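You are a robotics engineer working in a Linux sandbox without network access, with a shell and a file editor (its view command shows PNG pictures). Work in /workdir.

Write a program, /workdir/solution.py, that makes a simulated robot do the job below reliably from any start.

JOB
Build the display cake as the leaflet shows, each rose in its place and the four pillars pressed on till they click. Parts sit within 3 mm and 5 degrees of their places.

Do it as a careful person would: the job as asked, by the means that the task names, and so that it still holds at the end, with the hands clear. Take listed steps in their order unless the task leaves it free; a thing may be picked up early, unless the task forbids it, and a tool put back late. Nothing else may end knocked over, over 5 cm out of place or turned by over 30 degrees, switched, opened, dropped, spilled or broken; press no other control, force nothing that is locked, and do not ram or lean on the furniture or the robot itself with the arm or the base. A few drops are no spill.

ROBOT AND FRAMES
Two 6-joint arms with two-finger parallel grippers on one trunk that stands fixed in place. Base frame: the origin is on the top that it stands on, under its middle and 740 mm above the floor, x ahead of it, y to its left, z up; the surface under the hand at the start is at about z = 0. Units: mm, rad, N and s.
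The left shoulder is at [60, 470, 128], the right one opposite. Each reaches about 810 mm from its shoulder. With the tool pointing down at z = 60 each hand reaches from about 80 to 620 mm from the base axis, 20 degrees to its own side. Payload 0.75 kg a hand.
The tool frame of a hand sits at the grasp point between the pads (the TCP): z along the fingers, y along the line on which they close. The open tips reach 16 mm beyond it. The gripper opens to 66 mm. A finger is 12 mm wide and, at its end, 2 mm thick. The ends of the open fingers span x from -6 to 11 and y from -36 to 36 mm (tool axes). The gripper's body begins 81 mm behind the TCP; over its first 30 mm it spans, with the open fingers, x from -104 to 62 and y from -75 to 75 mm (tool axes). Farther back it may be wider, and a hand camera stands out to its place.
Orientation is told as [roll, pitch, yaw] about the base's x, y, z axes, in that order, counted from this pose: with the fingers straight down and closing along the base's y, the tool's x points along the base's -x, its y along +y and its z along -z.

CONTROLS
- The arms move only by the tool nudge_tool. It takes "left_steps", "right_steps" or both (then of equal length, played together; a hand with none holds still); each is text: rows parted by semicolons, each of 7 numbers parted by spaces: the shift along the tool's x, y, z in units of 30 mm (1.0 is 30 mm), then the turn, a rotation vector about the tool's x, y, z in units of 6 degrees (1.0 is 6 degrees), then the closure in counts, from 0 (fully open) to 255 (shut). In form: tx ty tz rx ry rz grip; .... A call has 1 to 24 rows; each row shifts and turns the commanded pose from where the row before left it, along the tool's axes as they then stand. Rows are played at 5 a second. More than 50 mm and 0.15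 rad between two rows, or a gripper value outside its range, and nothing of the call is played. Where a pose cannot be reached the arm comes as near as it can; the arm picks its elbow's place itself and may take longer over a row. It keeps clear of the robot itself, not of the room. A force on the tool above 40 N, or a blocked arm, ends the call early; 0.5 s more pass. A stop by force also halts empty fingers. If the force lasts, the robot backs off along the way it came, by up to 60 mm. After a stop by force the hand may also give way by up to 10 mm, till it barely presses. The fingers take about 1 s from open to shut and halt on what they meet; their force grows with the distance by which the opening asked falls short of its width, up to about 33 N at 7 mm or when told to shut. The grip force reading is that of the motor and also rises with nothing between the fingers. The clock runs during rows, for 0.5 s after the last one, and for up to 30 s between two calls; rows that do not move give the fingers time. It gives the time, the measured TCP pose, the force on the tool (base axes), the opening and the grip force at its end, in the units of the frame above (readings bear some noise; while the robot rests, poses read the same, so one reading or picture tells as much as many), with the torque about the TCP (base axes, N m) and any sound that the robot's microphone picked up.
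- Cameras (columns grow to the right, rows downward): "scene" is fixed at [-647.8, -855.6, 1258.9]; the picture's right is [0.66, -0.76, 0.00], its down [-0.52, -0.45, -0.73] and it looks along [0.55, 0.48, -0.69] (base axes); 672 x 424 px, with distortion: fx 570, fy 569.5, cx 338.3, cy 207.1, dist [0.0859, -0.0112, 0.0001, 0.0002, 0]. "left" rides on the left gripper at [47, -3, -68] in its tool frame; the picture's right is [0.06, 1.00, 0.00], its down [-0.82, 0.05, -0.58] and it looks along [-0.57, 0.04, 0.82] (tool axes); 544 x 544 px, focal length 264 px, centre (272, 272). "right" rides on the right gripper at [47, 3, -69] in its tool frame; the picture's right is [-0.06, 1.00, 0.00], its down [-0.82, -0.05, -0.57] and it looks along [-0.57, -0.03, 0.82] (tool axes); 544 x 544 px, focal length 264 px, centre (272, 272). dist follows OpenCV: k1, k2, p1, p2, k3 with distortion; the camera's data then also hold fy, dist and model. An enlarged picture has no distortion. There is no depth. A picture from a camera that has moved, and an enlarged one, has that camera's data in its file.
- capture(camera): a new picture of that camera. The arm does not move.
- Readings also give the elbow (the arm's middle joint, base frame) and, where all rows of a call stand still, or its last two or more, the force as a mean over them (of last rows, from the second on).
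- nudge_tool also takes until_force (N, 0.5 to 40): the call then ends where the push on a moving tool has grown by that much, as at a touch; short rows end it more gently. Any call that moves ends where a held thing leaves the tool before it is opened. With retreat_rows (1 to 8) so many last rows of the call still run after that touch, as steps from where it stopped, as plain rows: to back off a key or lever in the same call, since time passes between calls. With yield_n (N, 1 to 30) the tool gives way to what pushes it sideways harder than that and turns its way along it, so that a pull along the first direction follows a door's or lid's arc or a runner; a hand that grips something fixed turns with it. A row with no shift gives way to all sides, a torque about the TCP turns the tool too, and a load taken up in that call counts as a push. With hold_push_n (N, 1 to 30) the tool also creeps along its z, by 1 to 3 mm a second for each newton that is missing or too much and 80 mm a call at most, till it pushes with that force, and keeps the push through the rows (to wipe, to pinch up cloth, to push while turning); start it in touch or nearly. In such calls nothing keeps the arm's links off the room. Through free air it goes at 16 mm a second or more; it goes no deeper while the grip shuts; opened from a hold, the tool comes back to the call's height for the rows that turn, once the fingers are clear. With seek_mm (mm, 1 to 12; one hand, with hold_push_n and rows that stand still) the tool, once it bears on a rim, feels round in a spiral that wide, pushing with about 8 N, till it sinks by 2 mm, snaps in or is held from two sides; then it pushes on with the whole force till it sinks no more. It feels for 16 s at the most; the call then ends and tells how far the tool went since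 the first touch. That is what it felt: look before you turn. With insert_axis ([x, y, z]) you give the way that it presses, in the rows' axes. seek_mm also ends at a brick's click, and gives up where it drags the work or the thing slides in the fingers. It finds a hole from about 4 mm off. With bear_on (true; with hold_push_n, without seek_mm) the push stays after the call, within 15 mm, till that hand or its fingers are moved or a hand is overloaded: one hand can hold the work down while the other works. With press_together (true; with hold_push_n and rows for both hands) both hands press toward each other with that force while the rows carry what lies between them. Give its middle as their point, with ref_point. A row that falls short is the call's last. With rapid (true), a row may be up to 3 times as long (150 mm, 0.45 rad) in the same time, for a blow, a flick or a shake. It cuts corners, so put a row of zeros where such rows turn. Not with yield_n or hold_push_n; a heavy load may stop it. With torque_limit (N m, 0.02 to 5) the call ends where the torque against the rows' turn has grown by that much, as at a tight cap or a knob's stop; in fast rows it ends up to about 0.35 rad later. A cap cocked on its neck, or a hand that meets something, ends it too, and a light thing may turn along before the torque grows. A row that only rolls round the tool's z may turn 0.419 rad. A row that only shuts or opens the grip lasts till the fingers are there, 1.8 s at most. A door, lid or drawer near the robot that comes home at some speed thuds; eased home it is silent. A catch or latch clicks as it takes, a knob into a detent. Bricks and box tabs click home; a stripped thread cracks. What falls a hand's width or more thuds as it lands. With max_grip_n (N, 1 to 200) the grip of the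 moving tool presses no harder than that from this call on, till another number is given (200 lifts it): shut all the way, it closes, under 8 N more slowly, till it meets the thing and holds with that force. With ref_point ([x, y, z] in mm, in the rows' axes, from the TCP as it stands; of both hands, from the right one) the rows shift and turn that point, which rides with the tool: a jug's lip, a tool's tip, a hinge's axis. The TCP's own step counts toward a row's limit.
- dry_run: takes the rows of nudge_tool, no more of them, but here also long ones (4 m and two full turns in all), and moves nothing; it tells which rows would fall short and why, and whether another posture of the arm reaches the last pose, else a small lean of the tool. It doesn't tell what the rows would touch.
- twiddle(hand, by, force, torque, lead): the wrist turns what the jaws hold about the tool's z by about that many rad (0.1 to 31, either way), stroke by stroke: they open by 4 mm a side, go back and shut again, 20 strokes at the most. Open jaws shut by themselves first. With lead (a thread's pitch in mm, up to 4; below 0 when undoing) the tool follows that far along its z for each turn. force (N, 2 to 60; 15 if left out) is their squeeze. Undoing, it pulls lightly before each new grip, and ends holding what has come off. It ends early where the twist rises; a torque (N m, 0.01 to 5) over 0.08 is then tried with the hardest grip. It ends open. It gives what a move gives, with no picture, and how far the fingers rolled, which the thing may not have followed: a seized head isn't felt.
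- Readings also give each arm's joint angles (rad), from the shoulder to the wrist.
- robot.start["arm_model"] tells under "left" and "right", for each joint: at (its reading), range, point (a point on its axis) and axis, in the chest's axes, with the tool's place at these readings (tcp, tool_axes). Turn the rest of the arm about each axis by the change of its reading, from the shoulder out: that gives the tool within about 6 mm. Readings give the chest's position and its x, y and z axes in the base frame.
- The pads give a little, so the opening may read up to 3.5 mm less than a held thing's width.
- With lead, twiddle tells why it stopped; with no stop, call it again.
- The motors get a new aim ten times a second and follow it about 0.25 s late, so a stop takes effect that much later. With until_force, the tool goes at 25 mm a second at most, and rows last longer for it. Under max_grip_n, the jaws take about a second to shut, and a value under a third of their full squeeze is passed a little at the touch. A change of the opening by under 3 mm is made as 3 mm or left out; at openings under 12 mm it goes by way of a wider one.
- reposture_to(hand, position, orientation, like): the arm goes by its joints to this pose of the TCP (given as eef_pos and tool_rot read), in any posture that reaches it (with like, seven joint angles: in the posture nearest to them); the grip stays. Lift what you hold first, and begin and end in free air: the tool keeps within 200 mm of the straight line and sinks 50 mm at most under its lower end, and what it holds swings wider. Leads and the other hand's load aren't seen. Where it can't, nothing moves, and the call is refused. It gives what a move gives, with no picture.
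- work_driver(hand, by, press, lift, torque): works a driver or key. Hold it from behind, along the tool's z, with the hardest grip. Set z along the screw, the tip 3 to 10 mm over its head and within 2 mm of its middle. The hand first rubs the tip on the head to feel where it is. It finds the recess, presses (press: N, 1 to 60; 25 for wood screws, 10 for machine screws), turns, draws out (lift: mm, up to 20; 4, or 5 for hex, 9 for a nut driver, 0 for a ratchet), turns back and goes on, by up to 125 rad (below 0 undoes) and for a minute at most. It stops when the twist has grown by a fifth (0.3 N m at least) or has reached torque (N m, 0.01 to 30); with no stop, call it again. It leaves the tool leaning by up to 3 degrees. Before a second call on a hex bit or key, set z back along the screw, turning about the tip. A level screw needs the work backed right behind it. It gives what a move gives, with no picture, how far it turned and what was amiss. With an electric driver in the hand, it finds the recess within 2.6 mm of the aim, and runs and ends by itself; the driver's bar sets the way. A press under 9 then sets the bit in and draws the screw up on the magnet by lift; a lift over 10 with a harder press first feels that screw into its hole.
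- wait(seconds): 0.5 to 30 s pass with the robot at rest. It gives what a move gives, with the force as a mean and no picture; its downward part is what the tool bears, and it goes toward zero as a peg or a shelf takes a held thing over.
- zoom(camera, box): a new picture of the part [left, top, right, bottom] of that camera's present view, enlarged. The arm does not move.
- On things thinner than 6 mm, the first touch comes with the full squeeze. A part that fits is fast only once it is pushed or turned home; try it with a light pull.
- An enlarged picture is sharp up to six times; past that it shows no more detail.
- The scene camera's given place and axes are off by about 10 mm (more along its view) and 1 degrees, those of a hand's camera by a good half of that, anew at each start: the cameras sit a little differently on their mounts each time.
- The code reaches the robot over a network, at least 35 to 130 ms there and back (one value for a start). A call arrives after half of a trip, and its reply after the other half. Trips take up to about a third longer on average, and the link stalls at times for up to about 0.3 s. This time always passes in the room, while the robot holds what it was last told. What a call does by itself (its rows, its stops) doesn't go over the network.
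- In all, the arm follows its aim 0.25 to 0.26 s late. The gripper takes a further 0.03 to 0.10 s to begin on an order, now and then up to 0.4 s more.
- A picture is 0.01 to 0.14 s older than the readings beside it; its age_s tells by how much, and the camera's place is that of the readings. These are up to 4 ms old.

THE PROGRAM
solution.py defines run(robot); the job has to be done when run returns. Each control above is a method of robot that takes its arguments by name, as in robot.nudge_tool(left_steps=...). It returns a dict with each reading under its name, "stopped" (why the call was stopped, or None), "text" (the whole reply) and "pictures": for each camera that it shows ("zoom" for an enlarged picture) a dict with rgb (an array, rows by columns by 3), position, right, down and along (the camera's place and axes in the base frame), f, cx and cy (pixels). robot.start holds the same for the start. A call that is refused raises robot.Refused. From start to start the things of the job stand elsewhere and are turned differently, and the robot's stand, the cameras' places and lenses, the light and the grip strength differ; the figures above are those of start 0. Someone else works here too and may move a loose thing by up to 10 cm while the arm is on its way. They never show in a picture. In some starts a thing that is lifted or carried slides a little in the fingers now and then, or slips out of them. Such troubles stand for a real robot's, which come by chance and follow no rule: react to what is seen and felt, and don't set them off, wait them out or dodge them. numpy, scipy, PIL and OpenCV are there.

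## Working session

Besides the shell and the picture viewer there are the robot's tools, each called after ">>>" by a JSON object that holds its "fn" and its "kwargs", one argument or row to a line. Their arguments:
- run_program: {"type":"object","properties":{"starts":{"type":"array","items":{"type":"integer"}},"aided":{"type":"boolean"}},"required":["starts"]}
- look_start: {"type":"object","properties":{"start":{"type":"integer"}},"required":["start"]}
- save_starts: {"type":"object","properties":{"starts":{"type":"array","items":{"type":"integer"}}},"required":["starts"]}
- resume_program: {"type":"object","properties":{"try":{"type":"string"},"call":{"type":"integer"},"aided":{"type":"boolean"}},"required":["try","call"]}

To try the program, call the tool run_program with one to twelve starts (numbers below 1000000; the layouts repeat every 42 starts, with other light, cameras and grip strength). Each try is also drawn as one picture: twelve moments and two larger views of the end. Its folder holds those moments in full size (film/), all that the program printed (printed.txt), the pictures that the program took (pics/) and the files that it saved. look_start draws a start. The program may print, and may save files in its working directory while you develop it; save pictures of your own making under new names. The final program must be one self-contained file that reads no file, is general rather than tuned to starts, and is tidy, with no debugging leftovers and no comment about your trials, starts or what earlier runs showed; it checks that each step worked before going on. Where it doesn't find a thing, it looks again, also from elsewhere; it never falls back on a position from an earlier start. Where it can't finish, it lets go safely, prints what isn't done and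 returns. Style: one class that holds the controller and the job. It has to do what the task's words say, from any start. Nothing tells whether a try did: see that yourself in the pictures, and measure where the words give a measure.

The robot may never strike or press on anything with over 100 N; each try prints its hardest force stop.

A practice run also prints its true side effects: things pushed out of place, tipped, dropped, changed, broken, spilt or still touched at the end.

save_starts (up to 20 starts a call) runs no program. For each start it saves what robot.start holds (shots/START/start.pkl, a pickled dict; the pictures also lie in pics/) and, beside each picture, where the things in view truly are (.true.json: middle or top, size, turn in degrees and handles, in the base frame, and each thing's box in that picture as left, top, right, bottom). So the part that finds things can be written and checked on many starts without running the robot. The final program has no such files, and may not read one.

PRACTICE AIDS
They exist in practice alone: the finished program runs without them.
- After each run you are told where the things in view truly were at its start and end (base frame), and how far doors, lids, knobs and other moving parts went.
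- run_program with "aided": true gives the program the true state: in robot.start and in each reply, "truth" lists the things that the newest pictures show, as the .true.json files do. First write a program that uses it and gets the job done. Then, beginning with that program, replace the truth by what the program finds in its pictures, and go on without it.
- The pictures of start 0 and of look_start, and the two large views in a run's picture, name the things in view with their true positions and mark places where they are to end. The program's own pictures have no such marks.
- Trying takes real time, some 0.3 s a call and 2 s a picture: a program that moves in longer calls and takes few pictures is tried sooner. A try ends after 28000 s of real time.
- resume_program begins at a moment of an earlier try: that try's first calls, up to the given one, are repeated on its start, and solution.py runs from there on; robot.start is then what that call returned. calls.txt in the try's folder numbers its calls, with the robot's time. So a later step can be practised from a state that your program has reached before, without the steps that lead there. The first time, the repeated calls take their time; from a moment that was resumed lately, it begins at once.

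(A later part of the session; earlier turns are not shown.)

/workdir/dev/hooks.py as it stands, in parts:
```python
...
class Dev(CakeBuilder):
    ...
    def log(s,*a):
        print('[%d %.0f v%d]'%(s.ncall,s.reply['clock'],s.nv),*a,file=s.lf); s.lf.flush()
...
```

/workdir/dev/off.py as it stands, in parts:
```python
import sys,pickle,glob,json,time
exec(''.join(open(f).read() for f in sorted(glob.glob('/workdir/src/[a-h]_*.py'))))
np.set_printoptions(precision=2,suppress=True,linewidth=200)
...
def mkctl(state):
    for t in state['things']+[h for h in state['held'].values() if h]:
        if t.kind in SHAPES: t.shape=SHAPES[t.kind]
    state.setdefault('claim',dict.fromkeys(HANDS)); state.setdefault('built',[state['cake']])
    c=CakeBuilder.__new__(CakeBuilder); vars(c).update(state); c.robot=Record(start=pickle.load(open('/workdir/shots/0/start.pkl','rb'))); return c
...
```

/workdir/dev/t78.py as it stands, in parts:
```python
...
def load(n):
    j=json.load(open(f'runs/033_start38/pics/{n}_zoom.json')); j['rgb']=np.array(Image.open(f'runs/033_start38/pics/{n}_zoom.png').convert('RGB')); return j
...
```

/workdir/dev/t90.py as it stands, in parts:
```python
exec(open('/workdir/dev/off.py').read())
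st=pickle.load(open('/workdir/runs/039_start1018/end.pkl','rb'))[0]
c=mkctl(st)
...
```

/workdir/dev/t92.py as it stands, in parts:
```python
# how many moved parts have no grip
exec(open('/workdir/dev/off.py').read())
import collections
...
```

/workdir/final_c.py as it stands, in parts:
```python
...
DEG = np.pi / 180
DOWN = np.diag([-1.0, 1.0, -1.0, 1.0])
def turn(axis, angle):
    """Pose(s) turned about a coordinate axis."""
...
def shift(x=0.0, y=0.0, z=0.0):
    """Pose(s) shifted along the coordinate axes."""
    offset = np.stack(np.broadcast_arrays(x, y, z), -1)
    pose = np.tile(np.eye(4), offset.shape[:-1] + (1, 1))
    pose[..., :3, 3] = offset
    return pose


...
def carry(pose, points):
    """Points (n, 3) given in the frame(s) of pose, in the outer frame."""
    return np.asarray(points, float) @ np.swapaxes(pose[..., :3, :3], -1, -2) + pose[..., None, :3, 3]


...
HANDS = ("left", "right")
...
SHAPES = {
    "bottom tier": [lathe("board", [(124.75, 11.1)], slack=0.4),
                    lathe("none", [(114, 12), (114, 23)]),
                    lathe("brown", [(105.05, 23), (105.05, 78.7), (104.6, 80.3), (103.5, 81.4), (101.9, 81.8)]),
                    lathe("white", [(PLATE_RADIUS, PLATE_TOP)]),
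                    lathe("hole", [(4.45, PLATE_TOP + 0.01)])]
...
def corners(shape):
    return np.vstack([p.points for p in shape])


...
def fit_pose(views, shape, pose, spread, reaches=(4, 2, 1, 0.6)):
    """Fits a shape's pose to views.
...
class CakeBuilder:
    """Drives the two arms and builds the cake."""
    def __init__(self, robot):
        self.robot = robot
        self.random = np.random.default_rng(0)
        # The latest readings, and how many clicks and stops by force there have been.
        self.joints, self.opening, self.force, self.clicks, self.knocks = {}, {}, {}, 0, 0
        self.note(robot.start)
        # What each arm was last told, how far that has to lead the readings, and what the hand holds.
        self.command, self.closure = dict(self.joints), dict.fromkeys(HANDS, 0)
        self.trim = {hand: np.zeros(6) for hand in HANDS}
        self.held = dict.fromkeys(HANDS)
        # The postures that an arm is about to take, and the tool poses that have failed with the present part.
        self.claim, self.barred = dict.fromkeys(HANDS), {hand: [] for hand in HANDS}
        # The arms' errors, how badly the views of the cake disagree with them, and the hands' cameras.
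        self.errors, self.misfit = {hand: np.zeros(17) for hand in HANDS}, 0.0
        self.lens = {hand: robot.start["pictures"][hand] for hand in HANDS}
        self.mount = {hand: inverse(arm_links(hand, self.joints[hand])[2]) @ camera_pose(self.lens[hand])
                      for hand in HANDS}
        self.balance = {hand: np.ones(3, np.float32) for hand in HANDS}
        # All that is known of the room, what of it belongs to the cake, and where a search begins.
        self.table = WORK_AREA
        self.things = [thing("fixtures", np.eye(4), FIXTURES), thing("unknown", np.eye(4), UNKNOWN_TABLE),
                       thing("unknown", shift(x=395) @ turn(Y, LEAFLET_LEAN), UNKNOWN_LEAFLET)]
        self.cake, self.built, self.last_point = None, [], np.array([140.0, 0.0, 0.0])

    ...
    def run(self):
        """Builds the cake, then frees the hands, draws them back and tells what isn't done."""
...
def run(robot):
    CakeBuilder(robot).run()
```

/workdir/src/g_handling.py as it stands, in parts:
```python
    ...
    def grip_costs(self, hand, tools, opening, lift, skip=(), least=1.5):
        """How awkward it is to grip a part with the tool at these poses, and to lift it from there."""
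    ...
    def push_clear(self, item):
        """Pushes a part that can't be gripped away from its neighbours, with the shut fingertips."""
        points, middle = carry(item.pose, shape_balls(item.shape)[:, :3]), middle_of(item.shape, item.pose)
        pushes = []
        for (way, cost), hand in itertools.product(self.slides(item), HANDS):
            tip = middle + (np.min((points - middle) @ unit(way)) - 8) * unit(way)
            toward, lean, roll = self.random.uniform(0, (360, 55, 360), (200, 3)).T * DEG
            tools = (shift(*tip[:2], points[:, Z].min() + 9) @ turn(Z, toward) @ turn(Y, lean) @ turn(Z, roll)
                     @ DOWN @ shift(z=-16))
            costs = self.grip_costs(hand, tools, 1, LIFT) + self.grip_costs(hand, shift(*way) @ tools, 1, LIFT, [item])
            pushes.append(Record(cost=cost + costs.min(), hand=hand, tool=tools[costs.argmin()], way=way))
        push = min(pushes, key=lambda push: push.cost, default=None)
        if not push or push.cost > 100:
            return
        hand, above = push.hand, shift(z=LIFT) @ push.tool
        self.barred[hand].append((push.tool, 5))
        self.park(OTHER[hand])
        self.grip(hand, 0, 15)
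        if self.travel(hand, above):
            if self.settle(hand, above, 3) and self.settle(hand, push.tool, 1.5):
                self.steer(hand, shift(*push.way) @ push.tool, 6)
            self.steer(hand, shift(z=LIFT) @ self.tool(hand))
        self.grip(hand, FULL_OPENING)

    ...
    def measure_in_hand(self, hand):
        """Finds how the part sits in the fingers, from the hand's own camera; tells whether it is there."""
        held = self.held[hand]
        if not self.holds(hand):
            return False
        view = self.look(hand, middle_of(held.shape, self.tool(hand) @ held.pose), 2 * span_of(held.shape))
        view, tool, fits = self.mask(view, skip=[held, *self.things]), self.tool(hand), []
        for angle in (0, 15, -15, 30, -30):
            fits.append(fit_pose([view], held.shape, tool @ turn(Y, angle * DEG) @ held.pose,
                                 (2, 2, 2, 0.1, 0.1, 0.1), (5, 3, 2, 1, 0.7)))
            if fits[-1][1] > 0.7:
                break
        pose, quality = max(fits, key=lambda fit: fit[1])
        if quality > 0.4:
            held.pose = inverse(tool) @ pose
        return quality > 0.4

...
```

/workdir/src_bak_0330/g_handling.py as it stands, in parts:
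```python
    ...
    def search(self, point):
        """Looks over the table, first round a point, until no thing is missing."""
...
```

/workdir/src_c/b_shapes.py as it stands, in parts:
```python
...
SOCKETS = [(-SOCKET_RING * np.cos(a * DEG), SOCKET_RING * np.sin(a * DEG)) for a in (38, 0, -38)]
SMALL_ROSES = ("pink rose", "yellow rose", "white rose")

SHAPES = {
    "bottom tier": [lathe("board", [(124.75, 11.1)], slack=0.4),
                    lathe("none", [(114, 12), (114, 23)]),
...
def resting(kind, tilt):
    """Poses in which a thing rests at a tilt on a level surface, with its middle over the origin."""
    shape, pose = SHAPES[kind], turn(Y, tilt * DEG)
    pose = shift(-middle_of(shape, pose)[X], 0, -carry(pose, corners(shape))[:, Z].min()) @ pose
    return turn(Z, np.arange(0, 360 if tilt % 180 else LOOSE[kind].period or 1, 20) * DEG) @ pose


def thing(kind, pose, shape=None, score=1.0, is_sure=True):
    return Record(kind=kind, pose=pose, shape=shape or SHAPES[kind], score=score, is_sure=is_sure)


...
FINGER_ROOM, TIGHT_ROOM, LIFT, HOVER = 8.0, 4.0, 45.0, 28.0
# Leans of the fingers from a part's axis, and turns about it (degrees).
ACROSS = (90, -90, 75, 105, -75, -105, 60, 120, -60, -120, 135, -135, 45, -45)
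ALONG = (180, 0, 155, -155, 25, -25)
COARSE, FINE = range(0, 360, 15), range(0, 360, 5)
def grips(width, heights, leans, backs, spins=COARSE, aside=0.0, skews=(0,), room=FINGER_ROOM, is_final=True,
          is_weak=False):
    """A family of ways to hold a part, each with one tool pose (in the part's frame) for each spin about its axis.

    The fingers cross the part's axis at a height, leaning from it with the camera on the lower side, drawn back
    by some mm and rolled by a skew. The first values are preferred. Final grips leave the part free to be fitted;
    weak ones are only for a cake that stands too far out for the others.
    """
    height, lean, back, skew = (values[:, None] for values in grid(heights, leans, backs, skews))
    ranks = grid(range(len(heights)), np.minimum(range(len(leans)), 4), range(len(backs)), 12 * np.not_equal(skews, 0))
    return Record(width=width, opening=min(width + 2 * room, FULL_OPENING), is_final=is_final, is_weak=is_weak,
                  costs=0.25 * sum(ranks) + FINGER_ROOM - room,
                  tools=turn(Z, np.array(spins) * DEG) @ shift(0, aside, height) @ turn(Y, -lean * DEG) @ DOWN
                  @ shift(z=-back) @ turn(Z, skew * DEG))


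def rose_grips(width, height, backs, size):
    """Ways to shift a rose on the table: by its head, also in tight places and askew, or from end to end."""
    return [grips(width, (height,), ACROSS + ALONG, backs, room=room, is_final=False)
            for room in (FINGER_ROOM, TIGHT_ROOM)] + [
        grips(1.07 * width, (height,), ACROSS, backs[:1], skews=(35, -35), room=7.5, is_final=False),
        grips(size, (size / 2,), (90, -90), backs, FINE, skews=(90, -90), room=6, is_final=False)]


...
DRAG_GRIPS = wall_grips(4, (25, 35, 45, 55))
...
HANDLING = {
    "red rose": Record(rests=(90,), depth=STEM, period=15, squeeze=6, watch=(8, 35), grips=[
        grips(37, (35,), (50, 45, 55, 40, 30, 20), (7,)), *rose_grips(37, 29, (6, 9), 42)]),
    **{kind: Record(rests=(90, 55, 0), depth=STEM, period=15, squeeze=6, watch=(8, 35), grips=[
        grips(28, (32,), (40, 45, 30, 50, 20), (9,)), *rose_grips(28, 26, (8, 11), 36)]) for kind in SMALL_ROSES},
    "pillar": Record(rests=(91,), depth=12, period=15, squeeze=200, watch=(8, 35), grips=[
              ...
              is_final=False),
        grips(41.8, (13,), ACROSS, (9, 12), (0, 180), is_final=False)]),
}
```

```bash
cd /workdir && python - <<'E'
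import glob,re,collections
C=collections.Counter(); ex=collections.defaultdict(list)
for f in sorted(glob.glob('runs/0[23]*/log.txt')):
    kind=None; L=open(f).read().split('\n')
    for i,l in enumerate(L):
        if '=====' in l: kind=l.split('===== ')[1]
        m=re.search(r"plan \('(\w+)', (\w+), ([\d.]+), ([\d.]+)",l)
        if m:
            k=(kind if kind is None or 'rose' not in kind or 'red' in kind else 'small rose',m[2],round(float(m[3]),1),round(float(m[4]),1)); C[k]+=1; ex[k].append((f.split('/')[1],i+1))
for k,v in sorted(C.items(),key=str): print(k,v,ex[k][-3:])
E
sed -n 80,140p dev/hooks.py; cat dev/x12.py; cat dev/x9.py; cat dev/ev.sh
```

```text
('pillar', 'False', 17.0, 25.0) 2 [('029_start24', 224), ('032_start24', 222)]
('pillar', 'False', 17.0, 33.0) 151 [('039_start1026', 184), ('039_start1027', 199), ('039_start1028', 172)]
('pillar', 'True', 17.0, 33.0) 345 [('039_start1028', 125), ('039_start1028', 149), ('039_start1028', 181)]
('red rose', 'False', 37.0, 45.0) 1 [('026_start14', 71)]
('red rose', 'False', 37.0, 53.0) 52 [('039_start1023', 34), ('039_start1024', 30), ('039_start1025', 29)]
('red rose', 'False', 39.6, 54.6) 2 [('029_start21', 28), ('035_start231', 29)]
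('red rose', 'False', 44.4, 56.4) 8 [('026_start14', 59), ('026_start14', 63), ('026_start14', 67)]
('red rose', 'True', 37.0, 53.0) 90 [('039_start1026', 27), ('039_start1027', 26), ('039_start1028', 26)]
('small rose', 'False', 28.0, 44.0) 24 [('037_start268', 128), ('037_start268', 143), ('039_start1027', 88)]
('small rose', 'False', 30.0, 45.0) 1 [('039_start1025', 84)]
('small rose', 'True', 28.0, 44.0) 286 [('039_start1028', 45), ('039_start1028', 64), ('039_start1028', 82)]
('top tier', 'False', 40.0, 56.0) 21 [('039_start1026', 235), ('039_start1026', 250), ('039_start1027', 257)]
('top tier', 'True', 40.0, 56.0) 110 [('039_start1026', 259), ('039_start1027', 266), ('039_start1028', 223)]
('topper', 'False', 12.0, 28.0) 6 [('037_start257', 292), ('037_start268', 331), ('039_start1024', 302)]
('topper', 'False', 44.7, 60.7) 7 [('032_start70', 354), ('035_start225', 293), ('039_start1023', 292)]
('topper', 'True', 12.0, 28.0) 82 [('039_start1026', 278), ('039_start1027', 285), ('039_start1028', 242)]
('upper plate', 'True', 28.5, 44.5) 104 [('039_start1026', 217), ('039_start1027', 233), ('039_start1028', 205)]
(None, 'False', 37.0, 53.0) 4 [('031_start71', 35), ('032_start49', 40), ('032_start70', 47)]
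(None, 'True', 28.0, 44.0) 27 [('032_start71', 25), ('032_start71', 33), ('032_start71', 41)]
(None, 'True', 37.0, 53.0) 11 [('032_start70', 69), ('032_start70', 82), ('032_start71', 49)]
    read_leaflet=traced('read_leaflet'); follow_cake=traced('follow_cake',lambda s,r:brief(s.cake.pose),lambda s:brief(s.cake.pose))
    inspect=traced('inspect',lambda s,r,i:r and brief(r.pose))
    plan=traced('plan',lambda s,r,*a:r and (r.hand,r.is_final,float(r.family.width),float(r.family.opening),float(round(r.cost,2)),'grip',brief(r.grip),'target',brief(r.target)))
    drag_near=traced('drag_near',pre=lambda s,i:brief(i.pose)); pick=traced('pick',lambda s,r,i,m,*a:(r,s.opening[m.hand],s.reply[m.hand+'_gripper_force']))
    watch=traced('watch'); push_clear=traced('push_clear',pre=lambda s,i:brief(i.pose))
    lower=traced('lower',lambda s,r,h,seat,*a:(float(round(r,1)),tw(inverse(seat)@s.tool(h)@s.held[h].pose),s.force[h]))
    def press(s,hand):
        s.pressing=True; r=super().press(hand); s.pressing=False; s.log('press',r); return r
    def play(s,hand,path,**o):
        r=super().play(hand,path,**o)
        if getattr(s,'pressing',0):
            off=inverse(s.cake.pose@s.place)@s.tool(hand)@s.held[hand].pose
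            s.log('   pressing',np.round(off[:3,3],1),'lean',np.round(off[:2,Z]/DEG,1),s.force[hand],np.round((s.command[hand]-s.joints[hand])*1e3),s.opening[hand])
        return r
    def permits(s,hand,tools):
        r=super().permits(hand,tools); s.ncall+=1
        if not r: s.log('not permitted',hand,brief(tools[-1]))
        return r
    fit_part=traced('fit_part'); put_down=traced('put_down',pre=lambda s,h,p:brief(p)); insert=traced('insert')
    def give_up(s,hand):
        if s.held[hand]:
            s.log('GIVE UP',hand,s.opening[hand]); s.nfail=getattr(s,'nfail',0)+1
            if s.nfail>globals().get('PATIENCE',2): raise RuntimeError('too many')
        super().give_up(hand)
    def handiest_turn(s,hand,place):
        r=super().handiest_turn(hand,place)
        if r is None or not np.allclose(r,place): s.log('turn changed',None if r is None else round(heading(inverse(place)@r)/DEG))
        return r
    def measure_in_hand(s,hand):
        p=s.held[hand].pose; r=super().measure_in_hand(hand); s.log('in hand',r,'%.2f'%LASTQ[0],'moved',tw(inverse(p)@s.held[hand].pose),'open',s.opening[hand]); return r
    def measure_over_cake(s,hands,item,pose):
        cake=s.cake.pose; r=super().measure_over_cake(hands,item,pose); off=inverse(s.cake.pose@s.place)@r[0]
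        s.log('over cake q=%.2f'%r[1],'at',np.round(off[:3,3],1),'lean',np.round(off[:2,Z]/DEG,1),'head %.1f'%(heading(off)/DEG),'surprise',tw(inverse(pose)@r[0]),'cake moved',tw(inverse(cake)@s.cake.pose)[[0,1,5]]); return r
def run(robot):
    c=Dev(robot,globals().get('LOAD'))
    try: experiment(c)
    except Exception: c.log(traceback.format_exc()); print(traceback.format_exc()[-600:])
    c.log('real time',time.time()-c.t0,'cpu',time.process_time()); pickle.dump(c.trace,open('trace.pkl','wb')); c.save('end')
PATIENCE=40; TOUGH=True
def experiment(c):
    c.run()
LOAD="/workdir/runs/020_start1/step9.pkl"
def experiment(c):
    if not globals().get('LOAD'):
        c.prepare(); c.survey(); c.order=c.read_leaflet()
    n=len(c.built)-1
    for i,(kind,place) in enumerate(c.steps(c.order)):
        if i>=n and not c.add(kind,place): break
    for h in HANDS: c.park(h)
#!/bin/bash
for d in "$@"; do echo "## $d $(grep -c 'insert False' $d/log.txt) failed inserts, $(grep -c '> put_down' $d/log.txt) put downs, $(grep 'real time' $d/log.txt | awk '{print int($6)" real",int($8)" cpu"}')"; grep -E "INJECT|follow_cake|misfit|GIVE|lost|NOTE|travel failed|not permitted|cake not seen|spot_near|plan None|inspect None|pick \(False|watch None|push_clear|drag_near|press False|in hand False|Error|add .* False" $d/log.txt | grep -v "heard: snap'\]" | cut -c1-${W:-150}; done
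```

```bash
cd /workdir && python - <<'E'
import re
p='src/b_shapes.py'; s=open(p).read()
s=s.replace("ACROSS = (90, -90, 75, 105, -75, -105, 60, 120, -60, -120, 135, -135, 45, -45)",
"ACROSS = (90, -90, 75, 105, -75, -105, 60, 120, -60, -120, 135, -135, 45, -45, 143, -143, 37, -37)")
s=s.replace("""                  tools=turn(Z, np.array(spins) * DEG) @ shift(0, aside, height) @ turn(Y, -lean * DEG) @ DOWN
                  @ shift(z=-back) @ turn(Z, skew * DEG))""","""                  tools=turn(Z, np.array(spins) * DEG) @ shift(0, aside, height) @ turn(X, skew * DEG)
                  @ turn(Y, -lean * DEG) @ DOWN @ shift(z=-back))""")
s=s.replace("grips(1.07 * width, (height,), ACROSS, backs[:1], skews=(35, -35), room=7.5, is_final=False)","grips(1.07 * width, (height,), ACROSS, backs, skews=(35, -35, 18, -18), room=7.5, is_final=False)")
open(p,'w').write(s)
E
python dev/t92.py dev/bad.pkl
cat > dev/t93.py <<'E'
# coverage map far out
exec(open('/workdir/dev/off.py').read() if len(sys.argv)<2 else open('/workdir/dev/off.py').read().replace('/workdir/src/','/workdir/'+sys.argv[1]+'/')) if (sys:=__import__('sys')) else 0
c=mkctl(pickle.load(open('/workdir/runs/039_start1018/end.pkl','rb'))[0]); c.barred={h:[] for h in HANDS}
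c.things=[t for t in c.things if t.kind in('fixtures','leaflet','bottom tier')]
for kind,tilt in (('white rose',90),('white rose',55),('white rose',0),('red rose',90),('pillar',91),('topper',0),('topper',108),('upper plate',0),('top tier',0)):
    row=[]
    for x in (520,550,580,600,620,640,660):
        n=0; P=resting(kind,tilt)
        for p in P:
            pose=shift(x,0)@p; t=thing(kind,pose)
            fams=HANDLING[kind].grips+(DRAG_GRIPS if kind=='top tier' else [])
            n+=any(np.isfinite(c.grip_costs(h,pose@f.tools,f.opening,LIFT,[t])).any() for f in fams for h in HANDS)
        row.append('%d/%d'%(n,len(P)))
    print(kind,tilt,row,flush=True)
E
(python dev/t93.py src_c > /tmp/old.txt &  python dev/t93.py src > /tmp/new.txt; wait); cat /tmp/old.txt; echo; cat /tmp/new.txt
```

```text
96 027_start44 topper [ 59. 328.  31.] tilt 1 az 12 sd 142 798 [(10, 'fixtures'), (96, 'yellow rose')]
469 039_start1018 red rose [616. -11.  21.] tilt 90 az -178 sd 736 721 [(42, 'white rose'), (70, 'leaflet')]
480 039_start1018 white rose [626. -26.  16.] tilt 90 az 41 sd 752 719 [(63, 'leaflet'), (74, 'red rose')]
493 037_start263 topper [638. -24.  31.] tilt 0 az 107 sd 760 731 [(21, 'leaflet'), (100, 'top tier')]
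{'yellow rose': 1, 'topper': 2, 'red rose': 1, 'white rose': 3}
{'topper': 2, 'red rose': 1, 'white rose': 1} 4 1s
white rose 90 ['17/18', '18/18', '18/18', '18/18', '15/18', '6/18', '0/18']
white rose 55 ['18/18', '16/18', '13/18', '14/18', '8/18', '5/18', '1/18']
white rose 0 ['1/1', '1/1', '1/1', '1/1', '1/1', '1/1', '1/1']
red rose 90 ['18/18', '18/18', '18/18', '18/18', '16/18', '8/18', '0/18']
pillar 91 ['18/18', '18/18', '18/18', '12/18', '10/18', '6/18', '1/18']
topper 0 ['8/9', '9/9', '9/9', '8/9', '7/9', '5/9', '4/9']
topper 108 ['5/18', '8/18', '5/18', '4/18', '2/18', '0/18', '0/18']
upper plate 0 ['1/1', '1/1', '1/1', '1/1', '1/1', '0/1', '0/1']
top tier 0 ['1/1', '1/1', '1/1', '1/1', '1/1', '1/1', '0/1']

white rose 90 ['18/18', '18/18', '17/18', '18/18', '18/18', '14/18', '5/18']
white rose 55 ['18/18', '18/18', '17/18', '18/18', '16/18', '12/18', '1/18']
white rose 0 ['1/1', '1/1', '1/1', '1/1', '1/1', '1/1', '1/1']
red rose 90 ['18/18', '18/18', '18/18', '18/18', '18/18', '18/18', '5/18']
pillar 91 ['18/18', '18/18', '18/18', '15/18', '12/18', '6/18', '5/18']
topper 0 ['8/9', '9/9', '9/9', '8/9', '7/9', '5/9', '4/9']
topper 108 ['5/18', '9/18', '10/18', '5/18', '2/18', '0/18', '0/18']
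upper plate 0 ['1/1', '1/1', '1/1', '1/1', '1/1', '0/1', '0/1']
top tier 0 ['1/1', '1/1', '1/1', '1/1', '1/1', '1/1', '0/1']
```

```bash
cd /workdir && cat > dev/t94.py <<'E'
exec(open('/workdir/dev/off.py').read())
c=mkctl(pickle.load(open('/workdir/runs/039_start1018/end.pkl','rb'))[0]); c.barred={h:[] for h in HANDS}
c.things=[t for t in c.things if t.kind in('fixtures','leaflet','bottom tier')]
kind,tilt='topper',108
print(resting(kind,tilt)[0]); print(carry(resting(kind,tilt)[0],corners(SHAPES[kind])).max(0))
for x,y in ((150,100),(200,250),(300,250),(400,250),(450,150),(520,0),(520,150),(520,300),(600,300),(300,-300),(150,-200)):
    row=[]
    for p in resting(kind,tilt):
        pose=shift(x,y)@p; t=thing(kind,pose)
        row.append(''.join(str(i) for i,f in enumerate(HANDLING[kind].grips) if any(np.isfinite(c.grip_costs(h,pose@f.tools,f.opening,LIFT,[t])).any() for h in HANDS)) or '-')
    print(x,y,row,flush=True)
E
python dev/t94.py; grep -l "topper.*tilt 10[0-9]\|topper.*tilt 11[0-9]" runs/*/log.txt; grep -h "thud" runs/03*/log.txt | wc -l; cat dev/x10.py
```

```text
[[ -0.31   0.     0.95 -29.3 ]
 [  0.     1.     0.     0.  ]
 [ -0.95   0.    -0.31  24.74]
 [  0.     0.     0.     1.  ]]
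[31.15 22.31 41.22]
150 100 ['23', '23', '23', '23', '23', '-', '23', '23', '23', '23', '23', '23', '23', '23', '2', '3', '3', '23']
200 250 ['23', '23', '23', '23', '23', '23', '23', '23', '23', '23', '23', '23', '23', '23', '23', '23', '23', '23']
300 250 ['23', '23', '23', '23', '23', '23', '23', '23', '23', '23', '23', '23', '23', '23', '23', '23', '23', '23']
400 250 ['23', '23', '23', '23', '23', '23', '23', '23', '23', '23', '23', '23', '23', '23', '23', '23', '23', '23']
450 150 ['23', '23', '23', '23', '23', '23', '23', '23', '23', '23', '23', '23', '23', '23', '23', '23', '23', '23']
520 0 ['-', '-', '-', '-', '23', '23', '3', '-', '-', '-', '-', '-', '-', '-', '3', '3', '-', '-']
520 150 ['23', '23', '23', '23', '23', '23', '23', '23', '23', '23', '23', '23', '23', '23', '23', '23', '23', '23']
520 300 ['23', '23', '23', '23', '23', '23', '23', '23', '23', '23', '23', '23', '23', '23', '23', '23', '23', '23']
600 300 ['23', '23', '23', '23', '23', '23', '23', '23', '23', '23', '23', '23', '23', '23', '23', '23', '23', '3']
300 -300 ['23', '23', '23', '23', '23', '23', '23', '23', '23', '23', '23', '23', '23', '23', '23', '23', '23', '23']
150 -200 ['23', '23', '23', '23', '23', '23', '23', '23', '23', '23', '23', '23', '23', '23', '23', '23', '23', '23']
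runs/023_start11/log.txt
runs/026_start1/log.txt
runs/028_start57/log.txt
3
PATIENCE=40; TOUGH=True
CHANCE=0.45
_pick=Dev.pick; _play=Dev.play; _add=Dev.add
def add(s,kind,place):
    s.armed=s.rng.random()<CHANCE; return _add(s,kind,place)
def pick(s,item,move):
    r=_pick(s,item,move)
    s.drop_in=int(s.rng.uniform(1,36)) if r and s.armed else None
    return r
def play(s,hand,path,**o):
    n=getattr(s,'drop_in',None)
    if n is None or not s.held[hand]: return _play(s,hand,path,**o)
    if len(path)<n:
        s.drop_in-=len(path); return _play(s,hand,path,**o)
    s.drop_in=None; s.armed=False
    if not _play(s,hand,path[:n],**o): return False
    s.log('INJECTED DROP',s.held[hand].kind,brief(s.tool(hand)@s.held[hand].pose),'from cake',length((s.tool(hand)-s.cake.pose)[:2,3]))
    s.closure[hand]=int(np.clip(255*(1-(s.opening[hand]+14)/66),0,255)); _play(s,hand,np.array([s.command[hand]]*2))
    s.closure[hand]=255; _play(s,hand,np.array([s.command[hand]]*2))
    s.command[hand],s.trim[hand]=s.joints[hand],np.zeros(6)
    return False
Dev.add=add; Dev.pick=pick; Dev.play=play
def experiment(c):
    c.rng=np.random.default_rng(int(abs(c.reply['left_eef_pos'][0]*10)))
    c.run()
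```

```bash
cd /workdir && python - <<'E'
p='src/b_shapes.py'; s=open(p).read()
s=s.replace("grips(41.8, (13,), ACROSS, (9, 12), (0, 180), is_final=False)","grips(41.8, (13,), ACROSS, (9, 12), is_final=False)")
open(p,'w').write(s)
E
sed -i "s/in('fixtures','leaflet','bottom tier')/in('fixtures','leaflet')/" dev/t93.py
(python dev/t93.py src_c > /tmp/old.txt &  python dev/t93.py src > /tmp/new.txt; wait); cat /tmp/old.txt; echo; cat /tmp/new.txt;  python dev/t92.py dev/bad.pkl
```

```text
white rose 90 ['18/18', '18/18', '18/18', '18/18', '15/18', '6/18', '0/18']
white rose 55 ['18/18', '18/18', '17/18', '15/18', '8/18', '5/18', '1/18']
white rose 0 ['1/1', '1/1', '1/1', '1/1', '1/1', '1/1', '1/1']
red rose 90 ['18/18', '18/18', '18/18', '18/18', '16/18', '8/18', '0/18']
pillar 91 ['18/18', '18/18', '18/18', '15/18', '12/18', '6/18', '1/18']
topper 0 ['9/9', '9/9', '9/9', '9/9', '8/9', '5/9', '4/9']
topper 108 ['17/18', '14/18', '5/18', '4/18', '3/18', '0/18', '0/18']
upper plate 0 ['1/1', '1/1', '1/1', '1/1', '1/1', '0/1', '0/1']
top tier 0 ['1/1', '1/1', '1/1', '1/1', '1/1', '1/1', '0/1']

white rose 90 ['18/18', '18/18', '18/18', '18/18', '18/18', '14/18', '5/18']
white rose 55 ['18/18', '18/18', '18/18', '18/18', '16/18', '12/18', '1/18']
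white rose 0 ['1/1', '1/1', '1/1', '1/1', '1/1', '1/1', '1/1']
red rose 90 ['18/18', '18/18', '18/18', '18/18', '18/18', '18/18', '5/18']
pillar 91 ['18/18', '18/18', '18/18', '17/18', '12/18', '6/18', '5/18']
topper 0 ['9/9', '9/9', '9/9', '9/9', '9/9', '5/9', '4/9']
topper 108 ['18/18', '18/18', '17/18', '12/18', '3/18', '0/18', '0/18']
upper plate 0 ['1/1', '1/1', '1/1', '1/1', '1/1', '0/1', '0/1']
top tier 0 ['1/1', '1/1', '1/1', '1/1', '1/1', '1/1', '0/1']
469 039_start1018 red rose [616. -11.  21.] tilt 90 az -178 sd 736 721 [(42, 'white rose'), (70, 'leaflet')]
480 039_start1018 white rose [626. -26.  16.] tilt 90 az 41 sd 752 719 [(63, 'leaflet'), (74, 'red rose')]
493 037_start263 topper [638. -24.  31.] tilt 0 az 107 sd 760 731 [(21, 'leaflet'), (100, 'top tier')]
{'yellow rose': 1, 'topper': 2, 'red rose': 1, 'white rose': 3}
{'red rose': 1, 'white rose': 1, 'topper': 1} 3 1s
```

```bash
cd /workdir && python - <<'E'
p='src/g_handling.py'; s=open(p).read()
s=s.replace("""        for angle in (0, 15, -15, 30, -30):
            fits.append(fit_pose([view], held.shape, tool @ turn(Y, angle * DEG) @ held.pose,""","""        for axis, angle in [(Y, 0), *itertools.product((Y, Z), (15, -15, 30, -30))]:
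            fits.append(fit_pose([view], held.shape, tool @ turn(axis, angle * DEG) @ held.pose,""")
s=s.replace("self.random.uniform(0, (360, 55, 360), (200, 3))","self.random.uniform(0, (360, 60, 360), (600, 3))")
open(p,'w').write(s)
p='src/b_shapes.py'; s=open(p).read()
s=s.replace("""    by some mm and rolled by a skew.""","""    by some mm and turned aside by a skew.""")
open(p,'w').write(s)
E
cat > dev/x13.py <<'E'
PATIENCE=40; TOUGH=True
FLAT=(143,-143,37,-37,135,-135,45,-45)
TEST={"red rose":[grips(1.07*37,(29,),FLAT,(6,9),skews=(35,-35,18,-18),room=7.5,is_final=False)],
      **{k:[grips(1.07*28,(26,),FLAT,(8,11),skews=(35,-35,18,-18),room=7.5,is_final=False)] for k in SMALL_ROSES},
      "pillar":[grips(19,(36,27,48),FLAT,(10,),skews=(30,-30),is_final=False)],
      "pillar2":[grips(17,(36,27,48),FLAT[:4],(10,13),FINE,is_final=False)],
      "topper":[grips(41.8,(13,),ACROSS,(9,12),(45,60,90,120,135,225,240,270,300,315),is_final=False)]}
_plan=Dev.plan; _add=Dev.add; _takes=CakeBuilder.takes; _direct=CakeBuilder.direct_move
def add(s,kind,place):
    s.test=TEST.get("pillar2" if kind=="pillar" and len(s.built)%2 else kind); return _add(s,kind,place)
def direct_move(s,item,source,seat):
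    return None if getattr(s,'forcing',0) and source is item.pose else _direct(s,item,source,seat)
def takes(s,item,source,is_final):
    if is_final or not getattr(s,'forcing',0): return _takes(s,item,source,is_final)
    h=HANDLING[item.kind]; keep=h.grips; h.grips=s.forcing
    try: return _takes(s,item,source,False)
    finally: h.grips=keep
def plan(s,item,seat):
    if s.test:
        s.forcing,s.test=s.test,None; s.log('FORCED'); r=_plan(s,item,seat); s.forcing=None
        if r: return r
    return _plan(s,item,seat)
Dev.add=add; Dev.plan=plan; Dev.takes=takes; Dev.direct_move=direct_move
def experiment(c):
    c.run()
E
dev/mk.sh x13
```

```text
(no output)
```

>>> {"fn": "run_program", "kwargs": {
  "starts": [1029,1030,1031,1032]
}}

```text
start 1029: the program ran to its end; ended at 1558 s after 1127 calls; force stops 0; side effects: none; picture: runs/040_start1029/film.png
truly, at the start (base frame, mm): bottom tier middle [327.0, -2.0, 49.0], turned -88.0 degrees; red paste rose middle [371.0, 388.0, 23.0], turned 44.0 degrees; pink paste rose middle [231.0, 222.0, 18.0], turned -71.0 degrees; yellow paste rose middle [496.0, 376.0, 18.0], turned 147.0 degrees; white paste rose middle [230.0, 316.0, 18.0], turned -155.0 degrees; upper plate middle [430.0, -346.0, 17.0], turned -77.0 degrees; top tier middle [586.0, 194.0, 24.0], turned 152.0 degrees; heart topper middle [156.0, 259.0, 31.0], turned 24.0 degrees; cake pillar middle [144.0, -213.0, 11.0], turned -61.0 degrees; cake pillar middle [309.0, -351.0, 11.0], turned -98.0 degrees; cake pillar middle [136.0, -114.0, 11.0], turned 39.0 degrees; cake pillar middle [96.0, -296.0, 11.0], turned 31.0 degrees; flower block middle [320.0, 275.0, 12.0], turned -90.0 degrees; display cake leaflet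 middle [624.0, -240.0, 133.0], turned -90.0 degrees
truly, at the end (base frame, mm): bottom tier middle [325.0, -6.0, 49.0], turned -89.0 degrees; red paste rose middle [324.0, -6.0, 92.0], turned 152.0 degrees; pink paste rose middle [255.0, 47.0, 84.0], turned 50.0 degrees; yellow paste rose middle [238.0, -7.0, 84.0], turned 106.0 degrees; white paste rose middle [258.0, -61.0, 84.0], turned 25.0 degrees; upper plate middle [325.0, -6.0, 170.0], turned -88.0 degrees; top tier middle [324.0, -6.0, 189.0], turned 98.0 degrees; heart topper middle [325.0, -6.0, 232.0], turned 91.0 degrees; cake pillar middle [362.0, -41.0, 124.0], turned -80.0 degrees; cake pillar middle [288.0, 29.0, 124.0], turned -108.0 degrees; cake pillar middle [290.0, -43.0, 124.0], turned -103.0 degrees; cake pillar middle [360.0, 31.0, 124.0], turned -107.0 degrees; flower block middle [320.0, 275.0, 12.0], turned -90.0 degrees; display cake leaflet middle [624.0, -240.0, 133.0], turned -90.0 degrees
The cake is built.

start 1030: the program ran to its end; ended at 1783 s after 1263 calls; force stops 0; side effects: none; picture: runs/040_start1030/film.png
truly, at the start (base frame, mm): bottom tier middle [304.0, -46.0, 49.0], turned -86.0 degrees; red paste rose middle [545.0, 73.0, 18.0], turned -62.0 degrees; pink paste rose middle [257.0, 360.0, 18.0], turned 63.0 degrees; yellow paste rose middle [119.0, 112.0, 18.0], turned 14.0 degrees; white paste rose middle [481.0, -13.0, 18.0], turned 2.0 degrees; upper plate middle [337.0, -277.0, 17.0], turned -8.0 degrees; top tier middle [524.0, 201.0, 24.0], turned -17.0 degrees; heart topper middle [410.0, 261.0, 31.0], turned 14.0 degrees; cake pillar middle [149.0, -298.0, 11.0], turned -113.0 degrees; cake pillar middle [220.0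, -367.0, 11.0], turned 15.0 degrees; cake pillar middle [399.0, -410.0, 11.0], turned -149.0 degrees; cake pillar middle [216.0, -477.0, 11.0], turned 83.0 degrees; flower block middle [320.0, 225.0, 12.0], turned -90.0 degrees; display cake leaflet middle [583.0, -271.0, 133.0], turned -88.0 degrees
truly, at the end (base frame, mm): bottom tier middle [303.0, -49.0, 49.0], turned -86.0 degrees; red paste rose middle [303.0, -48.0, 92.0], turned 124.0 degrees; pink paste rose middle [231.0, 1.0, 84.0], turned 169.0 degrees; yellow paste rose middle [216.0, -54.0, 84.0], turned -12.0 degrees; white paste rose middle [237.0, -106.0, 84.0], turned -147.0 degrees; upper plate middle [303.0, -48.0, 170.0], turned 3.0 degrees; top tier middle [302.0, -48.0, 189.0], turned -150.0 degrees; heart topper middle [302.0, -48.0, 232.0], turned 94.0 degrees; cake pillar middle [269.0, -87.0, 124.0], turned -79.0 degrees; cake pillar middle [337.0, -10.0, 124.0], turned -100.0 degrees; cake pillar middle [265.0, -15.0, 124.0], turned -90.0 degrees; cake pillar middle [341.0, -82.0, 124.0], turned -63.0 degrees; display cake leaflet middle [583.0, -271.0, 133.0], turned -88.0 degrees; flower block middle [320.0, 225.0, 12.0], turned -90.0 degrees
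The cake is built.

start 1031: the program ran to its end; ended at 1516 s after 1184 calls; force stops 0; side effects: none; picture: runs/040_start1031/film.png
truly, at the start (base frame, mm): bottom tier middle [347.0, -44.0, 49.0], turned -85.0 degrees; red paste rose middle [116.0, 20.0, 18.0], turned -85.0 degrees; pink paste rose middle [193.0, 184.0, 18.0], turned -172.0 degrees; yellow paste rose middle [223.0, 268.0, 18.0], turned 43.0 degrees; white paste rose middle [116.0, 278.0, 18.0], turned -156.0 degrees; upper plate middle [425.0, -265.0, 17.0], turned -90.0 degrees; top tier middle [534.0, 262.0, 24.0], turned -97.0 degrees; heart topper middle [526.0, 74.0, 31.0], turned -83.0 degrees; cake pillar middle [338.0, -448.0, 11.0], turned -22.0 degrees; cake pillar middle [212.0, -277.0, 11.0], turned 72.0 degrees; cake pillar middle [309.0, -261.0, 11.0], turned 134.0 degrees; flower block middle [320.0, 225.0, 12.0], turned -90.0 degrees; display cake leaflet middle [611.0, -337.0, 133.0], turned -90.0 degrees
truly, at the end (base frame, mm): bottom tier middle [345.0, -47.0, 49.0], turned -85.0 degrees; red paste rose middle [345.0, -47.0, 92.0], turned -25.0 degrees; pink paste rose middle [272.0, 0.0, 84.0], turned -14.0 degrees; yellow paste rose middle [259.0, -55.0, 84.0], turned -147.0 degrees; white paste rose middle [282.0, -106.0, 84.0], turned 10.0 degrees; upper plate middle [345.0, -46.0, 170.0], turned -85.0 degrees; top tier middle [345.0, -46.0, 189.0], turned 163.0 degrees; heart topper middle [345.0, -46.0, 232.0], turned 95.0 degrees; cake pillar middle [384.0, -80.0, 124.0], turned -41.0 degrees; cake pillar middle [306.0, -14.0, 124.0], turned -49.0 degrees; cake pillar middle [312.0, -86.0, 124.0], turned -120.0 degrees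; display cake leaflet middle [611.0, -337.0, 133.0], turned -90.0 degrees; flower block middle [320.0, 225.0, 12.0], turned -90.0 degrees
The cake is built.

start 1032: the program ran to its end; ended at 1529 s after 1170 calls; force stops 0; side effects: none; picture: runs/040_start1032/film.png
truly, at the start (base frame, mm): bottom tier middle [300.0, 0.0, 49.0], turned -90.0 degrees; red paste rose middle [390.0, 426.0, 22.0], turned 21.0 degrees; pink paste rose middle [481.0, 320.0, 18.0], turned 72.0 degrees; yellow paste rose middle [196.0, 175.0, 18.0], turned 160.0 degrees; white paste rose middle [270.0, 240.0, 26.0], turned -90.0 degrees; upper plate middle [373.0, -228.0, 17.0], turned -94.0 degrees; top tier middle [421.0, 200.0, 24.0], turned -97.0 degrees; heart topper middle [347.0, 370.0, 31.0], turned -76.0 degrees; cake pillar middle [82.0, -69.0, 11.0], turned -103.0 degrees; cake pillar middle [113.0, -192.0, 11.0], turned -136.0 degrees; cake pillar middle [231.0, -344.0, 11.0], turned 161.0 degrees; cake pillar middle [195.0, -237.0, 11.0], turned 60.0 degrees; flower block middle [270.0, 275.0, 12.0], turned -90.0 degrees; display cake leaflet middle [564.0, -179.0, 133.0], turned -88.0 degrees
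truly, at the end (base frame, mm): bottom tier middle [299.0, -3.0, 49.0], turned -90.0 degrees; red paste rose middle [299.0, -3.0, 92.0], turned 42.0 degrees; pink paste rose middle [231.0, 51.0, 84.0], turned 134.0 degrees; yellow paste rose middle [212.0, -1.0, 84.0], turned 165.0 degrees; white paste rose middle [229.0, -56.0, 84.0], turned 165.0 degrees; upper plate middle [299.0, -3.0, 170.0], turned -1.0 degrees; top tier middle [298.0, -2.0, 189.0], turned -111.0 degrees; heart topper middle [299.0, -2.0, 232.0], turned -87.0 degrees; cake pillar middle [262.0, -38.0, 124.0], turned -67.0 degrees; cake pillar middle [334.0, -39.0, 124.0], turned -85.0 degrees; cake pillar middle [335.0, 33.0, 124.0], turned -126.0 degrees; cake pillar middle [263.0, 34.0, 124.0], turned -56.0 degrees; flower block middle [270.0, 275.0, 12.0], turned -90.0 degrees; display cake leaflet middle [564.0, -179.0, 133.0], turned -88.0 degrees
The cake is built.
```

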